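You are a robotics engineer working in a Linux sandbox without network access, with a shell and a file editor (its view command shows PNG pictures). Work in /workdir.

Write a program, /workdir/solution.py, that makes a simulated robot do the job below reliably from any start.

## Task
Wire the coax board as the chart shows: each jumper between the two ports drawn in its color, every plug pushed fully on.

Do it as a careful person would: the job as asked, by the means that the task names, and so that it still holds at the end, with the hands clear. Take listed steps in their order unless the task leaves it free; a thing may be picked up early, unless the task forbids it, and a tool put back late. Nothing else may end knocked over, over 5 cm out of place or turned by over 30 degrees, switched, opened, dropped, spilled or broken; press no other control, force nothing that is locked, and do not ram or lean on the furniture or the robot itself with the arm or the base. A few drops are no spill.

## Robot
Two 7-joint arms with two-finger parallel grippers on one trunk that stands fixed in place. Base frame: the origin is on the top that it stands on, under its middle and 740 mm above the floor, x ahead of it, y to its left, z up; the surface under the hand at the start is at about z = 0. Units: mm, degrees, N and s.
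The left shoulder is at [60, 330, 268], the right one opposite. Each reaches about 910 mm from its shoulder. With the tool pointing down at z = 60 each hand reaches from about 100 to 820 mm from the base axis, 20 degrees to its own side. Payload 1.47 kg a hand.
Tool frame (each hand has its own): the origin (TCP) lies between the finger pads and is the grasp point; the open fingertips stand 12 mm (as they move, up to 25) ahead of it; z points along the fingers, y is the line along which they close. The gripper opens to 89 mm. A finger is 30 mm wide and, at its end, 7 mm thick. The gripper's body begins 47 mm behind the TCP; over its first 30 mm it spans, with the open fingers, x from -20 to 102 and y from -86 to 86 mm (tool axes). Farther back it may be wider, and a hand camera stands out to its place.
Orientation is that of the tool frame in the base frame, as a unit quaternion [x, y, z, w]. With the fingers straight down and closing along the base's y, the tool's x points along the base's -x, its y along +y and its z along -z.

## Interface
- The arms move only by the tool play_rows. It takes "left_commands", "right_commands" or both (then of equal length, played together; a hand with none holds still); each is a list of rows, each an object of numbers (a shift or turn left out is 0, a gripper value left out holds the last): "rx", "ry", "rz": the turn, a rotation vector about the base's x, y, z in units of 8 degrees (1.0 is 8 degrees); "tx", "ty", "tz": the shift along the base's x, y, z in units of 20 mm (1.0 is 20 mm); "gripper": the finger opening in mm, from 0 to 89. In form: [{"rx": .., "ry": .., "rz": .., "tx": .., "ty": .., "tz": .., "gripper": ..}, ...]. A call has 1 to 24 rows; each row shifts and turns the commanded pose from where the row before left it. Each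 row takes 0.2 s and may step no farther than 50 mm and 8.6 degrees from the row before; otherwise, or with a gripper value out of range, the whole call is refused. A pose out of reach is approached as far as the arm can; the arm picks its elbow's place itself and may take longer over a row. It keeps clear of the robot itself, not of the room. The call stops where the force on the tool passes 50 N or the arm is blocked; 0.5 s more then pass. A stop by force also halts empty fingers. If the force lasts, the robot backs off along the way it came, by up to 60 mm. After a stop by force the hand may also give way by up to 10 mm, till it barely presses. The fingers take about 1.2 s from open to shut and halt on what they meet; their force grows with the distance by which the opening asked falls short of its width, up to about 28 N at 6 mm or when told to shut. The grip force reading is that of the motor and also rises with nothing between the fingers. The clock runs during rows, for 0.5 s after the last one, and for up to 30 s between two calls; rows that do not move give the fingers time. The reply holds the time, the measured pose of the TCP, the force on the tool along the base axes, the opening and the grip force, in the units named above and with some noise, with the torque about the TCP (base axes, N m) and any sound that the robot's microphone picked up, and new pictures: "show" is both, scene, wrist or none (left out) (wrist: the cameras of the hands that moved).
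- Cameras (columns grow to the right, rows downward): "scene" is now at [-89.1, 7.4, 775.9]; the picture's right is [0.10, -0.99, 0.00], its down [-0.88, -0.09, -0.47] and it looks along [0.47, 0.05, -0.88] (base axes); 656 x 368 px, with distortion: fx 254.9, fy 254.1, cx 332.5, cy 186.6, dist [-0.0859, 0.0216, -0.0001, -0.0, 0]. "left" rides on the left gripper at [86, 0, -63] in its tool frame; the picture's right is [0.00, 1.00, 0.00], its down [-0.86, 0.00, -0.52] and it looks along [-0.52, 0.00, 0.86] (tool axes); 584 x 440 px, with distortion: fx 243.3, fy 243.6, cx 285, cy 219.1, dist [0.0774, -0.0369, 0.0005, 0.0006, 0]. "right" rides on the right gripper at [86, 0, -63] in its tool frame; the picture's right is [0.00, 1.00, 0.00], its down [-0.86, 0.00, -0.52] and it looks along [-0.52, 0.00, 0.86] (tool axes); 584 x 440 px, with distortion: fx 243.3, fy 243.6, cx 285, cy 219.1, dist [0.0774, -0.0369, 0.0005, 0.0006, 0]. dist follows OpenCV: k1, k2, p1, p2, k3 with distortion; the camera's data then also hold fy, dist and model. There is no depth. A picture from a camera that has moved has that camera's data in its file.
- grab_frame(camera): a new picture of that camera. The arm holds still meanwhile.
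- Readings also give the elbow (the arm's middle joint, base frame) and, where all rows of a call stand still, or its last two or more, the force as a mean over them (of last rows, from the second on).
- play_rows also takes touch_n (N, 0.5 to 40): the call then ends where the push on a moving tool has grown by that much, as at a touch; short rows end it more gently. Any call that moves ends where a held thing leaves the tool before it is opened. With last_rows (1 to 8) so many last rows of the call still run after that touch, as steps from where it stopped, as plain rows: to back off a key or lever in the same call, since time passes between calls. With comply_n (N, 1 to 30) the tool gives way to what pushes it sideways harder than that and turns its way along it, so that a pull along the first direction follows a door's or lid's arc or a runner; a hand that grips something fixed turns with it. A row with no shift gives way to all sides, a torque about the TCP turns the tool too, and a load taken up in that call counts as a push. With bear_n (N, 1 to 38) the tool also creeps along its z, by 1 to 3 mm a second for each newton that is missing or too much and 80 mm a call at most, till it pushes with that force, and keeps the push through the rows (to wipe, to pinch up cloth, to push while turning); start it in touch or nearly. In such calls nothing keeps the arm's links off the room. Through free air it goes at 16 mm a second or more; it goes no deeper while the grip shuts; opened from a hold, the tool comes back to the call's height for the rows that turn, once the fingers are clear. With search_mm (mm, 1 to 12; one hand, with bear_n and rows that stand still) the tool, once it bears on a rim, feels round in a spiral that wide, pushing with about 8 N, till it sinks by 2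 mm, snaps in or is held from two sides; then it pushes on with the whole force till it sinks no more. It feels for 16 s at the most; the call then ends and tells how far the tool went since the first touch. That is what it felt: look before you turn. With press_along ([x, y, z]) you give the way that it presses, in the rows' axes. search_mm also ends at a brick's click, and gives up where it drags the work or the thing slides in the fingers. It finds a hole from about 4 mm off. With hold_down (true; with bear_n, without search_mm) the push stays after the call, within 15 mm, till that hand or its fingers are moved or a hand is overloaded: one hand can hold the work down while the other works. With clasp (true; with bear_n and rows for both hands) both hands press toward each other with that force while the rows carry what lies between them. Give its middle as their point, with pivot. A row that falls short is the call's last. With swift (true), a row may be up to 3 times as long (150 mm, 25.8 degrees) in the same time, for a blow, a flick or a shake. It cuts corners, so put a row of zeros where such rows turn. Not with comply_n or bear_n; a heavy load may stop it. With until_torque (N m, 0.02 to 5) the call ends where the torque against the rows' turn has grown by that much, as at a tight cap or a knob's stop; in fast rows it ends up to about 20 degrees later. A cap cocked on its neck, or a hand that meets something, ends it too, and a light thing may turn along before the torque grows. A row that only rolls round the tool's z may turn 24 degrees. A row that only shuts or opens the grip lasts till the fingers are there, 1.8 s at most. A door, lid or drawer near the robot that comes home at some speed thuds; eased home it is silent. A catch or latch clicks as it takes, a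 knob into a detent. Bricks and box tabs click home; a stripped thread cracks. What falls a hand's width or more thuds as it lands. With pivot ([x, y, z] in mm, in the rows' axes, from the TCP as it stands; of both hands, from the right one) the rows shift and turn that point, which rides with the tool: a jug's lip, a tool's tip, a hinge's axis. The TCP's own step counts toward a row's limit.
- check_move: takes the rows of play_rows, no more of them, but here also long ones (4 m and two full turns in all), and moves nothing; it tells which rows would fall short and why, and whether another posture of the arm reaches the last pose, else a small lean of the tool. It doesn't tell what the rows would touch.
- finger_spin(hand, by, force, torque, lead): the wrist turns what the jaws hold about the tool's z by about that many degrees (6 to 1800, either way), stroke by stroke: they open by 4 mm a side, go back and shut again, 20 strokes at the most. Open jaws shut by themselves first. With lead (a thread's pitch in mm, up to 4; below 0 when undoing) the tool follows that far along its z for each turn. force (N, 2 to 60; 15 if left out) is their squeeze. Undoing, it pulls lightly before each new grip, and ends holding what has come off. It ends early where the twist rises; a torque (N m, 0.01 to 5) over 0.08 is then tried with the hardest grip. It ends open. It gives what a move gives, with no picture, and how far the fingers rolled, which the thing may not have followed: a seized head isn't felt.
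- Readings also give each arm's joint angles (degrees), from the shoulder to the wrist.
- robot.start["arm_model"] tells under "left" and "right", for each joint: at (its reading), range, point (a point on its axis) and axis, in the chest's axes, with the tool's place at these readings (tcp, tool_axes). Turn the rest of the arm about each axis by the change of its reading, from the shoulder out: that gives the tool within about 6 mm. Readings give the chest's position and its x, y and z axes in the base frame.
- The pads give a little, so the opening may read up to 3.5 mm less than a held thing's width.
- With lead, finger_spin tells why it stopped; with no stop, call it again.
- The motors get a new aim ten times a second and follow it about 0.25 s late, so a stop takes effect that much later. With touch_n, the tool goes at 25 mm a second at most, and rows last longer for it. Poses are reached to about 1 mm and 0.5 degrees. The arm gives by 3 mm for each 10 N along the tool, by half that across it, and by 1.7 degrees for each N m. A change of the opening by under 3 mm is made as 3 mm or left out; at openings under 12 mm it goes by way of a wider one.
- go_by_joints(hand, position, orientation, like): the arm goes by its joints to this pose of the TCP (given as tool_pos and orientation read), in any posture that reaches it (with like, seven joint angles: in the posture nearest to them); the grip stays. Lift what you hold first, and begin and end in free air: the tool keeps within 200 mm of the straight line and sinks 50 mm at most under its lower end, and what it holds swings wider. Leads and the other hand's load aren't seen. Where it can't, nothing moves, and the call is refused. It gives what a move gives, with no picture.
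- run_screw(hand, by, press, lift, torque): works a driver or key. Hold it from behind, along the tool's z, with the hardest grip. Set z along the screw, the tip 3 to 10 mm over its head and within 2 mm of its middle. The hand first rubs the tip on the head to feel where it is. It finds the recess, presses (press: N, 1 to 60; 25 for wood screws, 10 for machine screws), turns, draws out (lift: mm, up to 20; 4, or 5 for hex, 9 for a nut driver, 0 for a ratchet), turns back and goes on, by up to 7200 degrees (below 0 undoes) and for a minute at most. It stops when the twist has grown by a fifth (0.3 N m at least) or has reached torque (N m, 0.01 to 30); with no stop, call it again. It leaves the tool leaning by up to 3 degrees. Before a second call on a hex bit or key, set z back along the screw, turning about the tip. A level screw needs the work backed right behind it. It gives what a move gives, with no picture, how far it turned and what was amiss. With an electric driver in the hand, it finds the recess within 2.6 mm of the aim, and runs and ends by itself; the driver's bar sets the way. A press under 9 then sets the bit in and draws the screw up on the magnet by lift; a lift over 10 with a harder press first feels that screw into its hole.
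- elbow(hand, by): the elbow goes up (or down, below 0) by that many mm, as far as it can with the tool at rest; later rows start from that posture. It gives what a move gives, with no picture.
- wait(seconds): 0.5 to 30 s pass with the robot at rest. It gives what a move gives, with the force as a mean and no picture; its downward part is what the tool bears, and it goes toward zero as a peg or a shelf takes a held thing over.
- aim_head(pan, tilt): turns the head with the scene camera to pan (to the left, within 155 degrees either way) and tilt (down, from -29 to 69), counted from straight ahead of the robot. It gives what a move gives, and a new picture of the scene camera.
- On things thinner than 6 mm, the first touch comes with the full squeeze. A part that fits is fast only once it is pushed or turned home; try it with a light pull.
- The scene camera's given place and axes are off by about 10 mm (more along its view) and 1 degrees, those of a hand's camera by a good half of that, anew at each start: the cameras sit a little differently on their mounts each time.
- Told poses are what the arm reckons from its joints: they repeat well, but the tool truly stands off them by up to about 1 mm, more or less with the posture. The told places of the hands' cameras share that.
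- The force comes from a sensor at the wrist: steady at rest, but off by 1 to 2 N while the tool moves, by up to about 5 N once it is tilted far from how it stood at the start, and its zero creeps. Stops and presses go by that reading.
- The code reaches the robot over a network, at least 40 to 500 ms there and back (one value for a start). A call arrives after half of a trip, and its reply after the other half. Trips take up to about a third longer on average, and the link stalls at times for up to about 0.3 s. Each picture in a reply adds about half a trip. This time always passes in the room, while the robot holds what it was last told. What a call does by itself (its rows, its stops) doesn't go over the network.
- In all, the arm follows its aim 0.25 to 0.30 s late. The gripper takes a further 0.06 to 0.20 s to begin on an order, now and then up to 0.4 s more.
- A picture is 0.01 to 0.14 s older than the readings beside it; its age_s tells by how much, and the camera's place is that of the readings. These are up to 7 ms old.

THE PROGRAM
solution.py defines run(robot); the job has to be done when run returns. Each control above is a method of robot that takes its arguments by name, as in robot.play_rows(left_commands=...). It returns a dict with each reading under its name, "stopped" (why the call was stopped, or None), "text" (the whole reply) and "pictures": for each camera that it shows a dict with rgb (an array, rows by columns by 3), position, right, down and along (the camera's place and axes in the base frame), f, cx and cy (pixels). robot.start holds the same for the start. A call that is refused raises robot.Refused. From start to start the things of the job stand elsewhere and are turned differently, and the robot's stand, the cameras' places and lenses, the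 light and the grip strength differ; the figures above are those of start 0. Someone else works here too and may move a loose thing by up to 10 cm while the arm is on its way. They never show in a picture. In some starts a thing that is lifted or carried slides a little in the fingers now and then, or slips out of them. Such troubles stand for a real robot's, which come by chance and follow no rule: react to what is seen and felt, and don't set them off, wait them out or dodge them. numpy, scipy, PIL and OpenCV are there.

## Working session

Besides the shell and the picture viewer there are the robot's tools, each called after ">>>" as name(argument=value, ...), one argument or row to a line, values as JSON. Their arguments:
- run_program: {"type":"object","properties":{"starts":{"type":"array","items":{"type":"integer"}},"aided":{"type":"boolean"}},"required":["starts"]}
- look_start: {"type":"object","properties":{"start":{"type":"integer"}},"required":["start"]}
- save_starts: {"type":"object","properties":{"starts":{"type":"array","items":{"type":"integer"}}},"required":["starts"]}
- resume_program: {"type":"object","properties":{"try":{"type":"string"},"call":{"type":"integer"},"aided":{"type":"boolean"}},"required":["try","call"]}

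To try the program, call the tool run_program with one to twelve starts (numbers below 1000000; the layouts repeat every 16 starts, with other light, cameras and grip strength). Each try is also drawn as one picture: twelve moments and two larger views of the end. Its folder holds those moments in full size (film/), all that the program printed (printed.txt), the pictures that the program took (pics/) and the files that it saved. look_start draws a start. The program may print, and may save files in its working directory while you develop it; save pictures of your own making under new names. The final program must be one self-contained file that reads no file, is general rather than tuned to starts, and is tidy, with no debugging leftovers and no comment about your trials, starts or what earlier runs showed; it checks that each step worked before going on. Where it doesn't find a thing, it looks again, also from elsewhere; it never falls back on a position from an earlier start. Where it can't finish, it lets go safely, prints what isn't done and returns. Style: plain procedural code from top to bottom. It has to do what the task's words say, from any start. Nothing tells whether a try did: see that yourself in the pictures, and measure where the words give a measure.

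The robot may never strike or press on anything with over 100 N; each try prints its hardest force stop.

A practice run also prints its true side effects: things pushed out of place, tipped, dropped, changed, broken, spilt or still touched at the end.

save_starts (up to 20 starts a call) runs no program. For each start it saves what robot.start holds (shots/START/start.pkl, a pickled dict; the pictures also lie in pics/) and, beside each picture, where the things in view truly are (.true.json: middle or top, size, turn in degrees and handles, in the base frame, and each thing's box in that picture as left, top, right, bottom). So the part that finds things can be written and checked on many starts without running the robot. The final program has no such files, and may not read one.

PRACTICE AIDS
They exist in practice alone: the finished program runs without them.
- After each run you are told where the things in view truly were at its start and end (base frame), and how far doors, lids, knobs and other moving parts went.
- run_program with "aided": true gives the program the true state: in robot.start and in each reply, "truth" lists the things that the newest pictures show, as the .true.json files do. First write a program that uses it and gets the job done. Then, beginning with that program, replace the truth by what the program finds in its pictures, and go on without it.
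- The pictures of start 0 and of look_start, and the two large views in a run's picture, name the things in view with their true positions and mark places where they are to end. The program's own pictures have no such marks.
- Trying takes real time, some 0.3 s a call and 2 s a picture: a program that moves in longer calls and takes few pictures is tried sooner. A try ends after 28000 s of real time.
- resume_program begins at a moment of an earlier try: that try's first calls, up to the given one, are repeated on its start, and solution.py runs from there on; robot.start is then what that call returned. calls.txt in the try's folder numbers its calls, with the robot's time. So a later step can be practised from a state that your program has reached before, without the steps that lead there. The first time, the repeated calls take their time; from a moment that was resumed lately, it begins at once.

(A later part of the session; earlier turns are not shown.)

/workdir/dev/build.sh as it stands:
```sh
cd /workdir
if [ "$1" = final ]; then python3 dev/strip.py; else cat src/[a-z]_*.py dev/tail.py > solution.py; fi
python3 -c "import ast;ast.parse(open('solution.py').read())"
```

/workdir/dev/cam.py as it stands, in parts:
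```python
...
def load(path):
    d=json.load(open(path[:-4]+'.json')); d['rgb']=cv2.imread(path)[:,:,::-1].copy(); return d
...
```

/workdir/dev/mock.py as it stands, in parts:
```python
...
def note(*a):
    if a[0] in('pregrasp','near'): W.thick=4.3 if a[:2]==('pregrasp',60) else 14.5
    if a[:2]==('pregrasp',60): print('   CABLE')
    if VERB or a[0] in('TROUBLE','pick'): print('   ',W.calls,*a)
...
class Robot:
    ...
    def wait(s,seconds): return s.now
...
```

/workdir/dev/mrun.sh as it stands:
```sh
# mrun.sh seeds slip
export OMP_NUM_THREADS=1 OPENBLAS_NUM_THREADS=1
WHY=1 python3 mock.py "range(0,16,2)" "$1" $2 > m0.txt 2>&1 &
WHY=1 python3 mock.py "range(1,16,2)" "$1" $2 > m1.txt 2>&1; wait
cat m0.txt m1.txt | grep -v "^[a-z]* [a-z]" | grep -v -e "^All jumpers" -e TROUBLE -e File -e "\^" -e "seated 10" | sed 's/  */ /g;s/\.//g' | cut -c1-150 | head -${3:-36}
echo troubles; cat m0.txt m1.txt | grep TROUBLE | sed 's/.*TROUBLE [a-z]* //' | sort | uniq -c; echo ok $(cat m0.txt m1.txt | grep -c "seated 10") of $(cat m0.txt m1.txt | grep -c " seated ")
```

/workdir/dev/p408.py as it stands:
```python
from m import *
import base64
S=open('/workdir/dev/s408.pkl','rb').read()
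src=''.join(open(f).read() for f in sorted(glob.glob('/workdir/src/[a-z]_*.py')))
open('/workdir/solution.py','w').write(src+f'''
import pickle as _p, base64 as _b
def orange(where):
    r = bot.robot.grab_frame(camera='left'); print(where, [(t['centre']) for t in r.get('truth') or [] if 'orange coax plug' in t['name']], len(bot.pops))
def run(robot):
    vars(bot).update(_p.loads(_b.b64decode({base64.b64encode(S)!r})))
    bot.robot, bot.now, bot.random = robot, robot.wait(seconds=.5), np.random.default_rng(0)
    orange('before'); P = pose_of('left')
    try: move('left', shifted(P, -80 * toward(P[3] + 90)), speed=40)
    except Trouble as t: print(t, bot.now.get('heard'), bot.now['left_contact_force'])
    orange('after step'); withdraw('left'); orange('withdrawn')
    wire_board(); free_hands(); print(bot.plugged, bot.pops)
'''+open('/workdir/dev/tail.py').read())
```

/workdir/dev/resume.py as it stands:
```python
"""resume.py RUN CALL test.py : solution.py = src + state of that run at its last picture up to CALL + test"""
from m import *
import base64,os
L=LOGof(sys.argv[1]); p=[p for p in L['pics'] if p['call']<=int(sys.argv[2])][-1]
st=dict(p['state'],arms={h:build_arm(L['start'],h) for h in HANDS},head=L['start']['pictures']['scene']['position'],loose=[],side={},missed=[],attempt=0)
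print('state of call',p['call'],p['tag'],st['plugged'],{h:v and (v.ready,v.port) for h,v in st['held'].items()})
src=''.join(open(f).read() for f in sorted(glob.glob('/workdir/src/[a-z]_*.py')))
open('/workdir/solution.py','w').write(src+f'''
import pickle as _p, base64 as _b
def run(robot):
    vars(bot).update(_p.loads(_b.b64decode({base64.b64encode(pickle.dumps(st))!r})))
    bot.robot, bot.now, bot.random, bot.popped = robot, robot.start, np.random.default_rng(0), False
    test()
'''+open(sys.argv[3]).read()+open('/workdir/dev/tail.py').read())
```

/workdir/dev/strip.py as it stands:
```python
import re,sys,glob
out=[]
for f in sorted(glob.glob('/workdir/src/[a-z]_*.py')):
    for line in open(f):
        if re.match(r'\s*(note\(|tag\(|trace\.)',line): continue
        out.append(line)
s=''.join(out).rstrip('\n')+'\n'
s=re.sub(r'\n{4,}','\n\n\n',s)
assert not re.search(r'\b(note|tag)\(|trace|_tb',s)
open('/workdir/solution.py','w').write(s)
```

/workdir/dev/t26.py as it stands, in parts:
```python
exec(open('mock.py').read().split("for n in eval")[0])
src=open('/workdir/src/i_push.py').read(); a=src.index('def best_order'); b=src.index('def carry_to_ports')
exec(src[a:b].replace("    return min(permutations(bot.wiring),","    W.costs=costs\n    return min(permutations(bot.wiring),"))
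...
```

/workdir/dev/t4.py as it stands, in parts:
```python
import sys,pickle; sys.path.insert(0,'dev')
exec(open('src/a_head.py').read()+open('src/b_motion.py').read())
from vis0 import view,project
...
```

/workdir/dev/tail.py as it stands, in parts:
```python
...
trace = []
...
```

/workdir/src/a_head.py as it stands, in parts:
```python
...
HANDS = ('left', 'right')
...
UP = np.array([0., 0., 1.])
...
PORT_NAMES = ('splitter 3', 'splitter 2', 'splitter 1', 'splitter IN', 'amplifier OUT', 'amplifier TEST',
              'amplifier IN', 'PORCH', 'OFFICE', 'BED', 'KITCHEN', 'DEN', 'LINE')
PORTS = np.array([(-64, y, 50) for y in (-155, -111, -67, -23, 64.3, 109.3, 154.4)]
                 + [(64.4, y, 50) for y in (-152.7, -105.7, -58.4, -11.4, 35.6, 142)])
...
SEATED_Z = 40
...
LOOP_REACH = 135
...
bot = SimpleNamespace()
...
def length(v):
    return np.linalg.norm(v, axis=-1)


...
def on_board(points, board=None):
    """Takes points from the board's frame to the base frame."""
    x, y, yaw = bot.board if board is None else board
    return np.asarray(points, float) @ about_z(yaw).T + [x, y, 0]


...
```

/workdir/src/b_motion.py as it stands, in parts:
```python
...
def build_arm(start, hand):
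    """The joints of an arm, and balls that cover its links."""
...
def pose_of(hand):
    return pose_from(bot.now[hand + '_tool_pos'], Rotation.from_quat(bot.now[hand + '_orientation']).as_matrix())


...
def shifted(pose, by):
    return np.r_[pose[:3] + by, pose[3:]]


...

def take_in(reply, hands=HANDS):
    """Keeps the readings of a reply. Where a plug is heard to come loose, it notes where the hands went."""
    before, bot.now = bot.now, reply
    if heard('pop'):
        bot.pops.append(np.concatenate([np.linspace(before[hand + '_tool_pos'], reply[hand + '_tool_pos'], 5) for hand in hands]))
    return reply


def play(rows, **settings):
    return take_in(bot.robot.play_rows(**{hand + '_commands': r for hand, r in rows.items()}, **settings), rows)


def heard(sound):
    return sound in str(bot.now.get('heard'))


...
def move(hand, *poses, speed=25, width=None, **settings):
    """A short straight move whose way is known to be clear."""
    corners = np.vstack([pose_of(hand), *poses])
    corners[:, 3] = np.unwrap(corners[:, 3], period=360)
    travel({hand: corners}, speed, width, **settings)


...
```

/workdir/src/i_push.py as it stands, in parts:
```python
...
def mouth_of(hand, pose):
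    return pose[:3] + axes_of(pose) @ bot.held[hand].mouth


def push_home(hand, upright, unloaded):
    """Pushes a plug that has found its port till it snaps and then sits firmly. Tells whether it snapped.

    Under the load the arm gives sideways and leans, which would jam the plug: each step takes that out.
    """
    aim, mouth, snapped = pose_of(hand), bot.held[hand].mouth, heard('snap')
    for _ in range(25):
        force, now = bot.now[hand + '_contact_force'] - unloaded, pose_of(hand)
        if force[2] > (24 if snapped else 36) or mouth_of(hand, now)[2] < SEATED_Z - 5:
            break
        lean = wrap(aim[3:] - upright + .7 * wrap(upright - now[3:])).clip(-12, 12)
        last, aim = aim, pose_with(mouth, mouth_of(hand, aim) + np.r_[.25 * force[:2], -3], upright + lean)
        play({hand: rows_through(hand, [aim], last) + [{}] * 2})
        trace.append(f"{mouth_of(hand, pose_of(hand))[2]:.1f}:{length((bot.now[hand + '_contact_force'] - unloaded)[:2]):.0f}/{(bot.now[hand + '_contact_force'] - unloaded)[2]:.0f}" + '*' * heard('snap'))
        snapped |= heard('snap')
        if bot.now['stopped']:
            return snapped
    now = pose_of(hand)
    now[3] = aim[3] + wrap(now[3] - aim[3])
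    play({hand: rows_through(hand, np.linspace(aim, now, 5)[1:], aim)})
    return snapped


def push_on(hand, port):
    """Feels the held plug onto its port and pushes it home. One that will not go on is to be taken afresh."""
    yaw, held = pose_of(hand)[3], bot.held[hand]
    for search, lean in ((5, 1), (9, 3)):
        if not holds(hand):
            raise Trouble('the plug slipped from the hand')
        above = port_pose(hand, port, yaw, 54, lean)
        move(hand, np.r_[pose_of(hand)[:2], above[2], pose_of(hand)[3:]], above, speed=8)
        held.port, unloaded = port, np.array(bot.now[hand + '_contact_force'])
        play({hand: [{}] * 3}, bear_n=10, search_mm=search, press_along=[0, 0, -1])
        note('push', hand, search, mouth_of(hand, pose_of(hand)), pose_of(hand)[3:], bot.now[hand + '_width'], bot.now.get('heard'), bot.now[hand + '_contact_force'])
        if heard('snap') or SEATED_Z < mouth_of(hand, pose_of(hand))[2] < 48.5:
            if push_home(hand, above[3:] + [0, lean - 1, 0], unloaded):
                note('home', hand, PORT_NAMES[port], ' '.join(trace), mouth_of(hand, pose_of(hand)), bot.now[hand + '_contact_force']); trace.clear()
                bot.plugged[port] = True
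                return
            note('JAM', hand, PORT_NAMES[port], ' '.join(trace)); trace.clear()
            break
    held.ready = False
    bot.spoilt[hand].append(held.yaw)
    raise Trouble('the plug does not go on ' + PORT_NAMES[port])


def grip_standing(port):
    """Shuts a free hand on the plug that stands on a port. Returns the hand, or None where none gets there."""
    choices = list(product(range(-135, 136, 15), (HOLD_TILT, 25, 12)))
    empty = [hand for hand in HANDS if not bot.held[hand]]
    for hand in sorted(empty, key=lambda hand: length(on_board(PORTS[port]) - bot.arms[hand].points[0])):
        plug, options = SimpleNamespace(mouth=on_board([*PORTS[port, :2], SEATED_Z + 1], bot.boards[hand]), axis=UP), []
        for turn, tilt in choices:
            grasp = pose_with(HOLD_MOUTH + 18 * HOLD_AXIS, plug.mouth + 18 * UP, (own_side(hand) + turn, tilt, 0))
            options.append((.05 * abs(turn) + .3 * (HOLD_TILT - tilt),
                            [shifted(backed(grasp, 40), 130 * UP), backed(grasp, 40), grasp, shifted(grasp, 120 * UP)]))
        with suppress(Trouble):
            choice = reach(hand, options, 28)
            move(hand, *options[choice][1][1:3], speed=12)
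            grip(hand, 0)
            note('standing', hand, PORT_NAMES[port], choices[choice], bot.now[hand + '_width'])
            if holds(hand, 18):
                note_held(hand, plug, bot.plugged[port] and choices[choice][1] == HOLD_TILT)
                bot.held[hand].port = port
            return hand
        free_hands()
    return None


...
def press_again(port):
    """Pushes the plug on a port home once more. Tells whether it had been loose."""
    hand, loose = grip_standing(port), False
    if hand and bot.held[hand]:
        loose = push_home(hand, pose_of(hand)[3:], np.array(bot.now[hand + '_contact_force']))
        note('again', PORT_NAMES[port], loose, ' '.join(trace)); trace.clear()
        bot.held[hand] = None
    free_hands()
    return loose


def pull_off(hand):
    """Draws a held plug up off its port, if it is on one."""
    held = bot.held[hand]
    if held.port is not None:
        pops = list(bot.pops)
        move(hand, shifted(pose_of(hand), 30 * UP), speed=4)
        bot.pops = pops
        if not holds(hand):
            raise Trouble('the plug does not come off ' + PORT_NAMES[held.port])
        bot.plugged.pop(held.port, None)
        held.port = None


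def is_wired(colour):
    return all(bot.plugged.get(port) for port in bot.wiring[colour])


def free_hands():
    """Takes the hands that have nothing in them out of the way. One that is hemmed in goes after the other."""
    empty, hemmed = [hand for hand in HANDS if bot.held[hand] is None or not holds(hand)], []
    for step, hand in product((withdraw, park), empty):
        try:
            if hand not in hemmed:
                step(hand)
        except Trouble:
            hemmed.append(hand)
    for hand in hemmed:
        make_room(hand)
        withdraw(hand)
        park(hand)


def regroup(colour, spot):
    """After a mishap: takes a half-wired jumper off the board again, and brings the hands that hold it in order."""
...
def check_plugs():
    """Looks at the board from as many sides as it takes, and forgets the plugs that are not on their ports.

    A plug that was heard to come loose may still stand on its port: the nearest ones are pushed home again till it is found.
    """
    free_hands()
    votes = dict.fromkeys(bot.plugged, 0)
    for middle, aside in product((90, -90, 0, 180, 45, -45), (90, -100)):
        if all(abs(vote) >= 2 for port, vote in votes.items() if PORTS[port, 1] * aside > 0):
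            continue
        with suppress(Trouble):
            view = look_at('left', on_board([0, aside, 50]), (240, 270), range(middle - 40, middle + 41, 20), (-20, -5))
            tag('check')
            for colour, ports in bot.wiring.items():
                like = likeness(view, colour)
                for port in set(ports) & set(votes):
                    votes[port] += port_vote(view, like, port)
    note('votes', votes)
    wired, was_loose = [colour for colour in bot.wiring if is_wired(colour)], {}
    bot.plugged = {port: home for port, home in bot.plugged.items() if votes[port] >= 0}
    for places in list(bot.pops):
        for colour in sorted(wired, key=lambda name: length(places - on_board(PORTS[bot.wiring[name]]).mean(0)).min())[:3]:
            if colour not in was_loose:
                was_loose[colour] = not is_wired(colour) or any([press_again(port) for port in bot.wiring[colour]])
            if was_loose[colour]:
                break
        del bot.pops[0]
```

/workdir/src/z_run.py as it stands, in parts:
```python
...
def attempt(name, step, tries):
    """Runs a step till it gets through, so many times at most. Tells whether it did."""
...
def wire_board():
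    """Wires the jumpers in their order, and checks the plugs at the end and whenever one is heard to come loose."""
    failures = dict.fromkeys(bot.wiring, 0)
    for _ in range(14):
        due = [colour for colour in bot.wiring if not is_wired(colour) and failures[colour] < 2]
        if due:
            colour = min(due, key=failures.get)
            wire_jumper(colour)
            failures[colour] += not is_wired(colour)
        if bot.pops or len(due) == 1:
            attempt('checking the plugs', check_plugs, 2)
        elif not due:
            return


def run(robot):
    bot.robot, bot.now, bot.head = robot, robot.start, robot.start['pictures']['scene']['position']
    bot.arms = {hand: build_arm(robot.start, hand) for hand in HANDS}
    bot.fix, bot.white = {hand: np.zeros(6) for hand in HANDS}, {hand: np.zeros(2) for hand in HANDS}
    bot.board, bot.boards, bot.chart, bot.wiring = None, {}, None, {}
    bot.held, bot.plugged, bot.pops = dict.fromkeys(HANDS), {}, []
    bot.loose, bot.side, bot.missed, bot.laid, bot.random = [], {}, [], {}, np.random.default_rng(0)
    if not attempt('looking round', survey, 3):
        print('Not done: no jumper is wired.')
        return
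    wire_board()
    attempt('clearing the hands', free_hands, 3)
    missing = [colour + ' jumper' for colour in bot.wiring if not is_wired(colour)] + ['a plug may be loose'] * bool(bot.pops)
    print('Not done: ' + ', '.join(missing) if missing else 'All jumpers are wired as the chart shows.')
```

```bash
cd /workdir; python3 - <<'E'
import re
def sub(f,a,b):
    s=open(f).read(); assert s.count(a)==1,(f,a,s.count(a)); open(f,'w').write(s.replace(a,b))
f='src/b_motion.py'
s=open(f).read()
i=s.index('def take_in('); j=s.index('def play(')
s=s[:i]+'''def is_wired(colour):
    return all(bot.plugged.get(port) for port in bot.wiring[colour])


def take_in(reply, hands=HANDS):
    """Keeps the readings of a reply. Where a hand has tugged at something, the wired plugs near it are in doubt."""
    before, bot.now = bot.now, reply
    for hand in hands:
        way, held = np.linspace(before[hand + '_tool_pos'], reply[hand + '_tool_pos'], 5), bot.held[hand]
        hindered = reply['stopped'] or length(reply[hand + '_contact_force']) > 7
        tugged = heard('pop') or (hindered and way[-1, 2] > 45 and length(way[-1] - way[0]) > 2)
        if tugged and (held is None or held.port is None):
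            wired = sorted((length((way - on_board(PORTS[ports]).mean(0))[:, :2]).min(), ports)
                           for colour, ports in bot.wiring.items() if is_wired(colour))
            bot.doubts.update(port for distance, ports in wired[:3] if distance < LOOP_REACH + 90 for port in ports)
            note('TUG', hand, way[-1], reply[hand + '_contact_force'], bot.doubts)
    return reply


'''+s[j:]
open(f,'w').write(s)
f='src/i_push.py'
sub(f,'''def is_wired(colour):
    return all(bot.plugged.get(port) for port in bot.wiring[colour])


''','')
sub(f,'''        pops = list(bot.pops)
        move(hand, shifted(pose_of(hand), 30 * UP), speed=4)
        bot.pops = pops
''','''        move(hand, shifted(pose_of(hand), 30 * UP), speed=4)
''')
sub(f,'''    """Pushes the plug on a port home once more. Tells whether it had been loose."""
    hand, loose = grip_standing(port), False
    if hand and bot.held[hand]:
        loose = push_home(hand, pose_of(hand)[3:], np.array(bot.now[hand + '_contact_force']))
        note('again', PORT_NAMES[port], loose, ' '.join(trace)); trace.clear()
        bot.held[hand] = None
    free_hands()
    return loose
''','''    """Pushes the plug on a port home once more."""
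    hand = grip_standing(port)
    if hand and bot.held[hand]:
        push_home(hand, pose_of(hand)[3:], np.array(bot.now[hand + '_contact_force']))
        note('again', PORT_NAMES[port], ' '.join(trace)); trace.clear()
        bot.held[hand] = None
        bot.doubts.discard(port)
    free_hands()
''')
sub(f,'''move(hand, *options[choice][1][1:3], speed=12)''','''move(hand, *options[choice][1][1:3], speed=12, touch_n=10)''')
sub(f,'''                bot.plugged[port] = True
                return''','''                bot.plugged[port] = True
                bot.doubts.discard(port)
                return''')
s=open(f).read()
i=s.index("    wired, was_loose = ")
s=s[:i]+'''    bot.plugged = {port: home for port, home in bot.plugged.items() if votes[port] >= 0}
    for port in [port for colour, ports in bot.wiring.items() if is_wired(colour) for port in ports if port in bot.doubts]:
        press_again(port)


'''
s=s.replace("A plug that was heard to come loose may still stand on its port: the nearest ones are pushed home again till it is found.","A loosened plug may still stand on its port, so those in doubt are pushed home again.")
open(f,'w').write(s)
f='src/z_run.py'
sub(f,'''whenever one is heard to come loose."""
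    failures = dict.fromkeys(bot.wiring, 0)''','''whenever some are in doubt."""
    failures, checks = dict.fromkeys(bot.wiring, 0), 0''')
sub(f,'''        if bot.pops or len(due) == 1:
''','''        if len(due) == 1 or (bot.doubts and checks < 4):
            checks += 1
''')
sub(f,"bot.held, bot.plugged, bot.pops = dict.fromkeys(HANDS), {}, []","bot.held, bot.plugged, bot.doubts = dict.fromkeys(HANDS), {}, set()")
sub(f,''' + ['a plug may be loose'] * bool(bot.pops)
''','''
    missing += ['the plug on ' + PORT_NAMES[port] + ' may be loose' for port in bot.doubts]
''')
E
grep -n "pops\|popped" src/*.py dev/*.py | cut -c1-170; tail -30 src/i_push.py; grep -n "def read_chart" -A22 src/c_see.py
```

```text
dev/final_030.py:397:    bot.popped |= heard('pop')
dev/final_030.py:1527:    bot.plugged, bot.popped = {port: home for port, home in bot.plugged.items() if votes[port] >= 0}, False
dev/final_030.py:1583:    bot.held, bot.plugged, bot.popped = dict.fromkeys(HANDS), {}, False
dev/final_030.py:1596:        if bot.popped or len(due) == 1:
dev/p408.py:8:    r = bot.robot.grab_frame(camera='left'); print(where, [(t['centre']) for t in r.get('truth') or [] if 'orange coax plug' in t['name']], len(bot.pops))
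dev/p408.py:16:    wire_board(); free_hands(); print(bot.plugged, bot.pops)
dev/resume.py:12:    bot.robot, bot.now, bot.random, bot.popped = robot, robot.start, np.random.default_rng(0), False
    top = on_board(PORTS[port], bot.boards['left'])
    if port_pixel(view, top, 2) is not None:
        return -1
    boot = np.concatenate([grid(top + [-3, -3, rise], (3, 0, 0), (0, 3, 0), 3, 3) for rise in (8, 16)])
    return int(np.nan_to_num(sample(view, like, boot)).mean() > .55)


def check_plugs():
    """Looks at the board from as many sides as it takes, and forgets the plugs that are not on their ports.

    A loosened plug may still stand on its port, so those in doubt are pushed home again.
    """
    free_hands()
    votes = dict.fromkeys(bot.plugged, 0)
    for middle, aside in product((90, -90, 0, 180, 45, -45), (90, -100)):
        if all(abs(vote) >= 2 for port, vote in votes.items() if PORTS[port, 1] * aside > 0):
            continue
        with suppress(Trouble):
            view = look_at('left', on_board([0, aside, 50]), (240, 270), range(middle - 40, middle + 41, 20), (-20, -5))
            tag('check')
            for colour, ports in bot.wiring.items():
                like = likeness(view, colour)
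                for port in set(ports) & set(votes):
                    votes[port] += port_vote(view, like, port)
    note('votes', votes)
    bot.plugged = {port: home for port, home in bot.plugged.items() if votes[port] >= 0}
    for port in [port for colour, ports in bot.wiring.items() if is_wired(colour) for port in ports if port in bot.doubts]:
        press_again(port)


184:def read_chart(view, chart):
185-    """The two ports of each colour, or None where the reading makes no sense."""
186-    sheet = np.log(np.nan_to_num(sheet_picture(view, chart, view.rgb.astype(np.float32), 1)) + 4)
187-    distance = length(grid(np.array([-15, -15]), (1, 0), (0, 1), 31, 31))
188-    dot, ring = distance < 6, (distance > 11) & (distance < 15)
189-    contrast = length(cv2.filter2D(sheet, -1, dot / dot.sum() - ring / ring.sum()))
190-    layouts = [np.round((CHART_PORTS - [0, 160]) * scale + [210 + across, 160 + up]).astype(int)
191-               for scale in np.arange(.94, 1.07, .01) for across in range(-9, 10) for up in range(-7, 8)]
192-    marked = {}
193-    for port, (across, up) in enumerate(max(layouts, key=lambda layout: contrast[layout[:, 1], layout[:, 0]].sum())):
194-        patch = sheet[up - 15:up + 16, across - 15:across + 16]
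195-        change = np.median(patch[distance < 4.5], 0) - np.median(patch[ring], 0)
196-        tint = change[[0, 2]] - change[1]
197-        if length(tint) > .25:
198-            colour = max((name for name in TINTS if name != 'white'), key=lambda name: unit(TINTS[name]) @ tint)
199-            marked.setdefault(colour, []).append(port)
200-        elif change.mean() > .1:
201-            marked.setdefault('white', []).append(port)
202-    return marked if len(marked) == len(TINTS) and all(len(ports) == 2 for ports in marked.values()) else None
203-
204-
```

```bash
cd /workdir/dev; python3 - <<'E'
import pickle
s=open('p408.py').read()
s=s.replace("len(bot.pops)","bot.doubts").replace("bot.pops","bot.doubts").replace("    bot.robot, bot.now, bot.random =","    bot.doubts = set()\n    bot.robot, bot.now, bot.random =")
open('p408.py','w').write(s)
s=open('resume.py').read().replace("bot.popped","bot.doubts").replace("default_rng(0), False","default_rng(0), set()").replace("missed=[],","missed=[],laid={},")
open('resume.py','w').write(s)
E
python3 p408.py; tail -45 ../solution.py | head -12 | cut -c1-150
```

```text
import pickle as _p, base64 as _b
def orange(where):
    r = bot.robot.grab_frame(camera='left'); print(where, [(t['centre']) for t in r.get('truth') or [] if 'orange coax plug' in t['name']], bot.doubts
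def run(robot):
    vars(bot).update(_p.loads(_b.b64decode(b'gASVDhkAAAAAAAB9lCiMA2ZpeJR9lCiMBXJpZ2h0lIwWbnVtcHkuX2NvcmUubXVsdGlhcnJheZSMDF9yZWNvbnN0cnVjdJSTlIwFbnVtc
    bot.doubts = set()
    bot.robot, bot.now, bot.random = robot, robot.wait(seconds=.5), np.random.default_rng(0)
    orange('before'); P = pose_of('left')
    try: move('left', shifted(P, -80 * toward(P[3] + 90)), speed=40)
    except Trouble as t: print(t, bot.now.get('heard'), bot.now['left_contact_force'])
    orange('after step'); withdraw('left'); orange('withdrawn')
    wire_board(); free_hands(); print(bot.plugged, bot.doubts)
```

>>> resume_program(
  try="030_start408",
  call=326,
  aided=true,
)

```text
start 408: the program ran to its end; ended at 1416 s after 118 calls; force stops 0; side effects: none; picture: runs/034_start408/film.png
truly, at the start (base frame, mm): orange coax jumper middle [102.0, -98.0, 3.0]; orange coax plug middle [107.0, 8.0, 7.0], turned 61.0 degrees; orange coax plug middle [153.0, -5.0, 7.0], turned 14.0 degrees; white coax jumper middle [292.0, 581.0, 3.0]; white coax plug middle [286.0, 474.0, 7.0], turned 19.0 degrees; white coax plug middle [333.0, 482.0, 7.0], turned -176.0 degrees; red coax jumper middle [92.0, 503.0, 3.0]; red coax plug middle [162.0, 422.0, 7.0], turned -159.0 degrees; blue coax jumper middle [439.0, -71.0, 3.0]; blue coax plug middle [363.0, 3.0, 7.0], turned 76.0 degrees; blue coax plug middle [403.0, 30.0, 7.0], turned 44.0 degrees; green coax jumper middle [380.0, 658.0, 3.0]; green coax plug middle [364.0, 553.0, 7.0], turned 14.0 degrees; green coax plug middle [412.0, 556.0, 7.0], turned 179.0 degrees; wiring chart middle [614.0, 245.0, 133.0], turned -86.0 degrees
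truly, at the end (base frame, mm): orange coax jumper middle [332.0, 444.0, 68.0]; orange coax plug middle [380.0, 390.0, 59.0], turned 66.0 degrees; orange coax plug middle [252.0, 403.0, 59.0], turned -61.0 degrees; white coax jumper middle [194.0, 267.0, 93.0]; white coax plug middle [252.0, 226.0, 59.0], turned -74.0 degrees; white coax plug middle [252.0, 313.0, 59.0], turned 128.0 degrees; red coax jumper middle [314.0, 200.0, 75.0]; red coax plug middle [252.0, 182.0, 59.0], turned -86.0 degrees; red coax plug middle [380.0, 143.0, 59.0], turned 109.0 degrees; blue coax jumper middle [276.0, 242.0, 106.0]; blue coax plug middle [380.0, 284.0, 59.0], turned -123.0 degrees; blue coax plug middle [252.0, 138.0, 59.0], turned 96.0 degrees; green coax jumper middle [280.0, 178.0, 107.0]; green coax plug middle [252.0, 94.0, 59.0], turned -78.0 degrees; green coax plug middle [380.0, 190.0, 59.0], turned 98.0 degrees
before [[380.0, 390.0, 59.0], [252.0, 403.0, 59.0]] set()
the left hand fell short None [-12.4, -22.9, -4.0]
after step [[381.0, 392.0, 60.0], [253.0, 404.0, 60.0]] {12, 6}
withdrawn [[381.0, 391.0, 63.0], [253.0, 404.0, 60.0]] {12, 6}
{3: True, 4: True, 6: True, 12: True, 2: True, 8: True, 1: True, 11: True, 9: True, 0: True} set()
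```

```bash
cd /workdir/dev; grep -v "hang\|close\|near\|took" ../runs/034_start408/notes.txt | cut -c1-170 | tail -28
```

```text
[3 1047s] TUG left [455.4 541.3 116.9] [-12.4, -22.9, -4.0] {12, 6}
[5 1050s] TUG left [455.8 533.8 142.5] [-4.6, -7.9, -3.2] {12, 6}
[5 1050s] HOOKED left [455.8  533.8  142.5  120.23 -10.29   1.68] [-4.6, -7.9, -3.2]
[6 1053s] TUG left [444.8 550.3 137.5] [-0.6, -0.6, 0.0] {12, 6}
[6 1053s] HOOKED left [444.8  550.3  137.5  120.2  -10.06   2.08] [-0.6, -0.6, 0.0]
[20 1106s] pregrasp 18 93.94223189531782 0 [ 0.27  0.89 -0.  ] 0.99943936 0.9411764705882353 (np.float32(0.0), array([ 0.,  0., -0.]))
[23 1113s] picked 0.4290818649471042 14.8 27.9
[51 1205s] ports [385.76 194.76  73.98  35.    38.1    0.  ] [254.99  87.22  74.53 -65.    38.04   0.  ]
[55 1215s] play_rows stopped: stopped in row 3 (left hand): it sank and bears again, or is held from two sides; the commanded pose is now the measured one heard: None
[55 1224s] push left 5 [380.87 190.55  44.44] [35.87 37.29  1.46] 14.0 None [-1.0, 0.2, 0.8]
[59 1228s] play_rows stopped: None heard: snap
[61 1233s] home left BED 44.5:2/8 43.7:4/15 41.5:3/16 39.8:3/18* 39.7:4/26 [380.98 190.73  39.72] [-0.5, -0.8, 0.9]
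[63 1235s] play_rows stopped: stopped in row 3 (right hand): it sank and bears again, or is held from two sides; the commanded pose is now the measured one heard: None
[63 1246s] push right 5 [252.48  93.74  44.48] [-64.44  39.71   0.55] 14.3 None [1.1, -0.4, 0.1]
[66 1249s] play_rows stopped: None heard: snap
[70 1257s] home right splitter 3 44.5:3/8 44.3:6/15 41.4:2/14* 39.8:3/18 39.8:2/22 39.7:6/29 [252.29  93.66  39.69] [0.7, 0.2, 0.1]
[76 1285s] elbow left [-25. -29. -24. 109. -11.  97.  63.] [ 0. -0. -0.  0. -0. -0.  0.]
[77 1286s] elbow right [ 17. -19.  27. 137.  53.  59.  79.] [-1.  0.  0. -0.  0.  0. -0.]
[80 1297s] elbow right [ 16. -29. -24. 109. -12.  98. 113.] [-1.  0.  0. -0.  0.  0. -0.]
[83 1306s] elbow left [-33. -57.  49. 154.  20.  72.  83.] [ 2. -0. -2. -0. -1.  0.  1.]
[89 1324s] elbow left [ 42. -63. -40. 157. -33.  77. -23.] [-1.  0.  1. -0.  1.  0. -1.]
[91 1326s] votes {3: 2, 4: 2, 6: 4, 12: 3, 2: 4, 8: 2, 1: 4, 11: 4, 9: 2, 0: 2}
[95 1348s] standing left amplifier IN (0, 38) 15.1
[101 1358s] again amplifier IN 40.9:3/10 40.7:3/19 40.0:4/27 39.7:4/34 38.3:4/40
[107 1389s] standing left LINE (0, 38) 14.3
[115 1401s] again LINE 40.9:2/9 39.1:3/12 36.7:3/13 36.6:5/23 36.5:4/30 35.6:4/34 31.5:2/29
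[118 1416s] cpu 12
```

View /workdir/runs/034_start408/film.png

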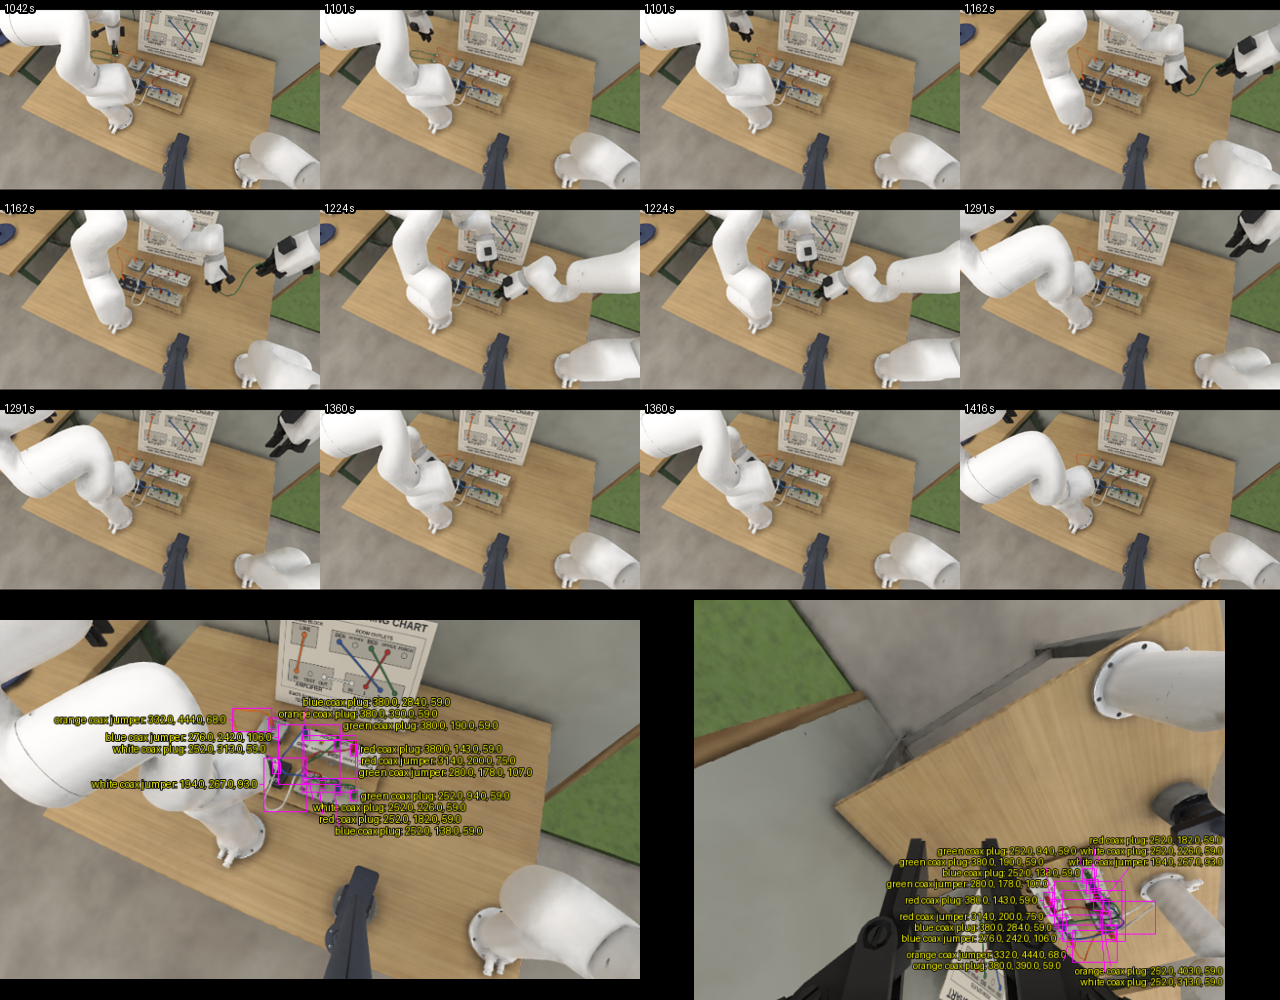

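```bash
cd /workdir; python3 - <<'E'
def sub(f,a,b):
    s=open(f).read(); assert s.count(a)==1,(f,a,s.count(a)); open(f,'w').write(s.replace(a,b))
f='src/i_push.py'
sub(f,"def push_home(hand, upright, unloaded):","def push_home(hand, upright, unloaded, lowest=SEATED_Z - 5):")
sub(f,"mouth_of(hand, now)[2] < SEATED_Z - 5:","mouth_of(hand, now)[2] < lowest:")
sub(f,"push_home(hand, pose_of(hand)[3:], np.array(bot.now[hand + '_contact_force']))","push_home(hand, pose_of(hand)[3:], np.array(bot.now[hand + '_contact_force']), SEATED_Z - 8)")
E
cd dev; cat > pall.py <<'E'
def test():
    bot.now = bot.robot.wait(seconds=.5); bot.held = dict.fromkeys(HANDS); free_hands()
    for port in list(bot.plugged):
        bot.doubts.add(port)
        attempt('press', lambda: press_again(port), 1)
        print(PORT_NAMES[port], bot.doubts, end='; ')
E
tail -3 ../runs/034_start408/calls.txt | cut -c1-100; head -3 ../runs/034_start408/calls.txt | cut -c1-100; python3 resume.py 034_start408 118 pall.py
```

```text
442 1402.9 s play_rows
443 1412.0 s play_rows
444 1415.5 s play_rows
1 3.5 s play_rows
2 5.9 s play_rows
3 8.6 s play_rowsTraceback (most recent call last):
  File "/workdir/dev/resume.py", line 5, in <module>
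    st=dict(p['state'],arms={h:build_arm(L['start'],h) for h in HANDS},head=L['start']['pictures']['scene']['position'],loose=[],side={},missed=[],laid={},attempt=0)
                                                                            ~~~~~~~~~~~~~~~~~~~~~~^^^^^^^^^
KeyError: 'scene'
```

```bash
cd /workdir/dev; python3 - <<'E'
s=open('resume.py').read()
s=s.replace("head=L['start']['pictures']['scene']['position']","head=L['start']['pictures'].get('scene',{}).get('position',(-89,7,776))")
s=s.replace("st=dict(p['state'],arms={h:build_arm(L['start'],h) for h in HANDS}","st=dict(p['state'],arms={h:build_arm(L['start'],h) for h in HANDS} if 'arm_model' in L['start'] else pickle.load(open('s408.pkl','rb'))['arms']")
open('resume.py','w').write(s)
E
python3 resume.py 034_start408 118 pall.py
```

```text
state of call 91 check {3: True, 4: True, 6: True, 12: True, 2: True, 8: True, 1: True, 11: True, 9: True, 0: True} {'left': None, 'right': None}
```

>>> resume_program(
  try="034_start408",
  call=444,
)

```text
start 408: the program ran to its end; ended at 1899 s after 146 calls; force stops 2, the hardest at 53 N; side effects: none; picture: runs/035_start408/film.png
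truly, at the start (base frame, mm): orange coax jumper middle [102.0, -98.0, 3.0]; orange coax plug middle [107.0, 8.0, 7.0], turned 61.0 degrees; orange coax plug middle [153.0, -5.0, 7.0], turned 14.0 degrees; white coax jumper middle [292.0, 581.0, 3.0]; white coax plug middle [286.0, 474.0, 7.0], turned 19.0 degrees; white coax plug middle [333.0, 482.0, 7.0], turned -176.0 degrees; red coax jumper middle [92.0, 503.0, 3.0]; red coax plug middle [162.0, 422.0, 7.0], turned -159.0 degrees; blue coax jumper middle [439.0, -71.0, 3.0]; blue coax plug middle [363.0, 3.0, 7.0], turned 76.0 degrees; blue coax plug middle [403.0, 30.0, 7.0], turned 44.0 degrees; green coax jumper middle [380.0, 658.0, 3.0]; green coax plug middle [364.0, 553.0, 7.0], turned 14.0 degrees; green coax plug middle [412.0, 556.0, 7.0], turned 179.0 degrees; wiring chart middle [614.0, 245.0, 133.0], turned -86.0 degrees
truly, at the end (base frame, mm): orange coax jumper middle [327.0, 440.0, 63.0]; orange coax plug middle [380.0, 390.0, 59.0], turned 66.0 degrees; orange coax plug middle [252.0, 403.0, 59.0], turned -61.0 degrees; white coax jumper middle [206.0, 267.0, 61.0]; white coax plug middle [252.0, 226.0, 59.0], turned -73.0 degrees; white coax plug middle [252.0, 313.0, 59.0], turned 131.0 degrees; red coax jumper middle [322.0, 186.0, 62.0]; red coax plug middle [252.0, 182.0, 59.0], turned -86.0 degrees; red coax plug middle [380.0, 143.0, 59.0], turned 109.0 degrees; blue coax jumper middle [272.0, 239.0, 91.0]; blue coax plug middle [380.0, 284.0, 59.0], turned -123.0 degrees; blue coax plug middle [252.0, 138.0, 59.0], turned 96.0 degrees; green coax jumper middle [277.0, 172.0, 78.0]; green coax plug middle [252.0, 94.0, 59.0], turned -78.0 degrees; green coax plug middle [380.0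, 190.0, 59.0], turned 99.0 degrees
splitter IN {1, 2, 4, 8, 11}; amplifier OUT {1, 2, 8, 11}; amplifier IN {1, 2, 8, 11}; LINE {1, 2, 8, 11}; splitter 1 {1, 8, 11}; OFFICE {1, 11}; splitter 2 {11}; DEN set(); BED set(); splitter 3 set();
```

```bash
cd /workdir/dev; grep -v "elbow" ../runs/035_start408/notes.txt | cut -c1-190 | tail -50
```

```text
[4 1436s] TUG left [257.  233.7  78.4] [0.3, 1.0, 9.0] {1, 2, 3, 4, 8, 11}
[4 1436s] standing left splitter IN (-15, 38) 15.6
[9 1443s] play_rows stopped: stopped in row 3 (left hand): the force on the tool passed its limit at 53 N (the readings are from after the stop); the commanded pose is now the measured one h
[9 1444s] again splitter IN 41.0:2/11 40.8:6/22 40.1:5/29 39.5:5/35 38.6:1/-8
[15 1476s] standing left amplifier OUT (-15, 38) 14.0
[21 1484s] play_rows stopped: stopped in row 3 (left hand): the force on the tool passed its limit at 50 N (the readings are from after the stop); the commanded pose is now the measured one 
[21 1485s] again amplifier OUT 40.9:3/11 40.9:4/21 40.9:6/31 36.2:2/23 36.0:3/33 31.4:0/0
[28 1517s] standing left amplifier IN (0, 38) 15.1
[35 1528s] again amplifier IN 40.9:3/9 40.8:3/18 40.5:5/28 39.5:5/34 35.3:1/29 35.2:3/36
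[41 1559s] standing left LINE (0, 38) 14.3
[47 1568s] again LINE 41.0:3/8 41.0:4/16 41.0:5/24 41.0:6/32 40.8:6/39
[53 1598s] standing left splitter 1 (-30, 12) 14.8
[60 1609s] again splitter 1 41.0:4/10 41.0:5/17 40.6:6/24 39.1:6/26 38.3:6/32 37.9:8/39
[69 1649s] standing left OFFICE (-75, 38) 14.3
[75 1658s] again OFFICE 40.9:4/9 40.9:4/17 40.9:5/25 40.9:7/33 40.5:4/38
[86 1708s] standing left splitter 2 (-135, 25) 14.0
[92 1718s] again splitter 2 41.0:4/10 40.9:7/20 40.6:6/28 40.1:4/32 39.0:5/39
[102 1763s] standing left DEN (-45, 38) 13.5
[110 1775s] again DEN 41.2:3/9 41.2:3/17 41.0:4/25 41.0:6/35 36.7:2/30 32.5:1/25 30.8:2/30
[118 1810s] standing left BED (-45, 38) 14.0
[125 1821s] again BED 41.0:3/10 40.9:4/19 40.9:5/27 40.9:5/35 36.2:2/29 36.0:3/36
[134 1862s] standing left splitter 3 (-120, 38) 14.8
[139 1870s] again splitter 3 41.0:3/11 41.0:4/20 41.0:5/29 40.7:6/39
[146 1899s] cpu 11
```

```bash
cd /workdir/dev; python3 - <<'E'
import glob,re,numpy as np
R=[]
for f in sorted(glob.glob('/workdir/runs/02[569]*/notes.txt')):
    pk=[];fin=[]
    for l in open(f):
        if ' home ' in l:
            t=re.findall(r'([\d.]+):(\d+)/(-?\d+)(\*?)',l)
            pre=[]
            for z,a,b,s in t:
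                if s: break
                pre.append(int(b))
            if len(pre)<len(t): pk.append(max(pre+[0]))
            if t: fin.append(int(t[-1][2]))
    R.append((f.split('/')[-2][9:],max(pk+[0]),int(np.median(pk)) if pk else 0,max(fin+[0])))
print(R)
E
```

```text
[('112', 0, 0, 21), ('81', 0, 0, 20), ('82', 0, 0, 18), ('83', 0, 0, 18), ('84', 0, 0, 21), ('86', 0, 0, 21), ('87', 0, 0, 21), ('88', 0, 0, 20), ('90', 0, 0, 38), ('93', 0, 0, 20), ('94', 0, 0, 19), ('96', 0, 0, 21), ('100', 21, 19, 29), ('101', 22, 16, 30), ('103', 19, 11, 31), ('105', 23, 13, 34), ('106', 23, 14, 32), ('107', 24, 16, 28), ('108', 24, 15, 31), ('109', 22, 18, 31), ('110', 22, 14, 31), ('111', 22, 13, 35), ('128', 25, 14, 30), ('99', 20, 12, 30), ('113', 20, 13, 31), ('114', 22, 18, 35), ('115', 23, 16, 32), ('116', 16, 12, 30), ('117', 22, 16, 28), ('118', 21, 18, 32), ('131', 20, 16, 30), ('144', 24, 21, 34), ('316', 19, 15, 31), ('332', 21, 16, 30), ('348', 20, 16, 32), ('364', 24, 22, 30)]
```

```bash
cd /workdir; python3 - <<'E'
def sub(f,a,b):
    s=open(f).read(); assert s.count(a)==1,(f,a,s.count(a)); open(f,'w').write(s.replace(a,b))
f='src/i_push.py'
sub(f,"def push_home(hand, upright, unloaded, lowest=SEATED_Z - 5):","def push_home(hand, upright, unloaded, again=False):")
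sub(f,"bot.held[hand].mouth, heard('snap')\n","bot.held[hand].mouth, again or heard('snap')\n")
sub(f,"mouth_of(hand, now)[2] < lowest:","mouth_of(hand, now)[2] < SEATED_Z - (8 if again else 5):")
sub(f,"np.array(bot.now[hand + '_contact_force']), SEATED_Z - 8)","np.array(bot.now[hand + '_contact_force']), again=True)")
f='src/b_motion.py'
sub(f,"length(reply[hand + '_contact_force']) > 7","length(np.minimum(reply[hand + '_contact_force'], (np.inf, np.inf, 0))) > 7")
E
cd dev; python3 resume.py 034_start408 118 pall.py
```

```text
state of call 91 check {3: True, 4: True, 6: True, 12: True, 2: True, 8: True, 1: True, 11: True, 9: True, 0: True} {'left': None, 'right': None}
```

>>> resume_program(
  try="034_start408",
  call=444,
)

```text
start 408: the program ran to its end; ended at 1866 s after 124 calls; force stops 0; side effects: none; picture: runs/036_start408/film.png
truly, at the start (base frame, mm): orange coax jumper middle [102.0, -98.0, 3.0]; orange coax plug middle [107.0, 8.0, 7.0], turned 61.0 degrees; orange coax plug middle [153.0, -5.0, 7.0], turned 14.0 degrees; white coax jumper middle [292.0, 581.0, 3.0]; white coax plug middle [286.0, 474.0, 7.0], turned 19.0 degrees; white coax plug middle [333.0, 482.0, 7.0], turned -176.0 degrees; red coax jumper middle [92.0, 503.0, 3.0]; red coax plug middle [162.0, 422.0, 7.0], turned -159.0 degrees; blue coax jumper middle [439.0, -71.0, 3.0]; blue coax plug middle [363.0, 3.0, 7.0], turned 76.0 degrees; blue coax plug middle [403.0, 30.0, 7.0], turned 44.0 degrees; green coax jumper middle [380.0, 658.0, 3.0]; green coax plug middle [364.0, 553.0, 7.0], turned 14.0 degrees; green coax plug middle [412.0, 556.0, 7.0], turned 179.0 degrees; wiring chart middle [614.0, 245.0, 133.0], turned -86.0 degrees
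truly, at the end (base frame, mm): orange coax jumper middle [329.0, 444.0, 66.0]; orange coax plug middle [380.0, 390.0, 59.0], turned 66.0 degrees; orange coax plug middle [252.0, 403.0, 59.0], turned -61.0 degrees; white coax jumper middle [202.0, 266.0, 67.0]; white coax plug middle [252.0, 226.0, 59.0], turned -75.0 degrees; white coax plug middle [252.0, 313.0, 59.0], turned 128.0 degrees; red coax jumper middle [319.0, 188.0, 65.0]; red coax plug middle [252.0, 182.0, 59.0], turned -86.0 degrees; red coax plug middle [380.0, 143.0, 59.0], turned 109.0 degrees; blue coax jumper middle [273.0, 241.0, 96.0]; blue coax plug middle [380.0, 284.0, 59.0], turned -123.0 degrees; blue coax plug middle [252.0, 138.0, 59.0], turned 96.0 degrees; green coax jumper middle [277.0, 176.0, 83.0]; green coax plug middle [252.0, 94.0, 59.0], turned -79.0 degrees; green coax plug middle [380.0, 190.0, 59.0], turned 98.0 degrees
splitter IN set(); amplifier OUT set(); amplifier IN set(); LINE set(); splitter 1 set(); OFFICE set(); splitter 2 set(); DEN set(); BED set(); splitter 3 set();
```

```bash
cd /workdir/dev; grep "again\|TUG" ../runs/036_start408/notes.txt | cut -c1-120; timeout 540 sh mrun.sh "[7]" 0.006 1 2>&1 | tail -20 | cut -c1-220
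```

```text
[8 1443s] again splitter IN 41.1:3/10 40.8:5/20 40.5:5/26
[19 1483s] again amplifier OUT 41.0:3/11 40.9:4/21 40.9:5/31
[30 1521s] again amplifier IN 40.9:2/10 40.9:4/20 40.7:4/26
[40 1557s] again LINE 40.9:4/9 40.9:5/17 40.9:5/27
[51 1596s] again splitter 1 41.0:2/8 41.0:7/17 41.0:8/24
[64 1643s] again OFFICE 41.0:2/8 41.0:4/17 40.9:7/26
[79 1699s] again splitter 2 41.0:4/10 41.0:7/21 40.8:6/28
[93 1751s] again DEN 41.0:3/10 40.9:3/18 41.0:5/26
[105 1791s] again BED 40.9:3/9 40.9:5/18 40.9:5/27
[118 1839s] again splitter 3 40.9:3/10 40.9:4/20 40.9:5/29
WHY there is no clear way for the arm ['pick_at', 'reach']
troubles
     10 jumper the arm was stopped: slipped ['go_on', 'wire', 'carry_to_ports', 'travel']
      5 jumper the arm was stopped: slipped ['go_on', 'wire', 'let_hang', 'travel']
      6 jumper the arm was stopped: slipped ['go_on', 'wire', 'push_on', 'move', 'travel']
ok 16 of 16
```

```bash
cd /workdir; sh dev/build.sh final; wc -l solution.py; cat > dev/unused.py <<'E'
import ast,collections
src=open('/workdir/solution.py').read(); t=ast.parse(src)
loads=collections.Counter(n.id for n in ast.walk(t) if isinstance(n,ast.Name) and isinstance(n.ctx,ast.Load))
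for n in t.body:
    names=[n.name] if isinstance(n,(ast.FunctionDef,ast.ClassDef)) else [x.id for x in n.targets if isinstance(x,ast.Name)] if isinstance(n,ast.Assign) else [(a.asname or a.name) for a in n.names] if isinstance(n,(ast.Import,ast.ImportFrom)) else []
    for x in names:
        if not loads[x] and x!='run': print('unused',x)
import builtins
top={x for n in t.body for x in ([n.name] if isinstance(n,(ast.FunctionDef,ast.ClassDef)) else [y.id for y in ast.walk(n) if isinstance(y,ast.Name) and isinstance(y.ctx,ast.Store)] if isinstance(n,ast.Assign) else [(a.asname or a.name) for a in n.names] if isinstance(n,(ast.Import,ast.ImportFrom)) else [])}
for f in t.body:
    if isinstance(f,ast.FunctionDef):
        st={n.id for n in ast.walk(f) if isinstance(n,ast.Name) and isinstance(n.ctx,ast.Store)}|{n.arg for n in ast.walk(f) if isinstance(n,ast.arg)}|{n.name for n in ast.walk(f) if isinstance(n,(ast.FunctionDef,ast.ExceptHandler)) and n.name}
        ld={n.id for n in ast.walk(f) if isinstance(n,ast.Name) and isinstance(n.ctx,ast.Load)}
        for x in st-ld-{'_',f.name}: print('local unused',f.name,x)
        for x in ld-st-top-set(dir(builtins)): print('UNDEFINED',f.name,x)
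print('longest',max(map(len,src.split('\n'))))
E
python3 dev/unused.py; grep -n "note(\|tag(\|trace\|open(\|pickle" solution.py | head; rm -rf dev/src_037; cp -r src dev/src_037; cp solution.py dev/final_037.py; diff dev/final_030.py solution.py | grep -c '^[<>]'
```

```text
1661 solution.py
longest 133
159
```

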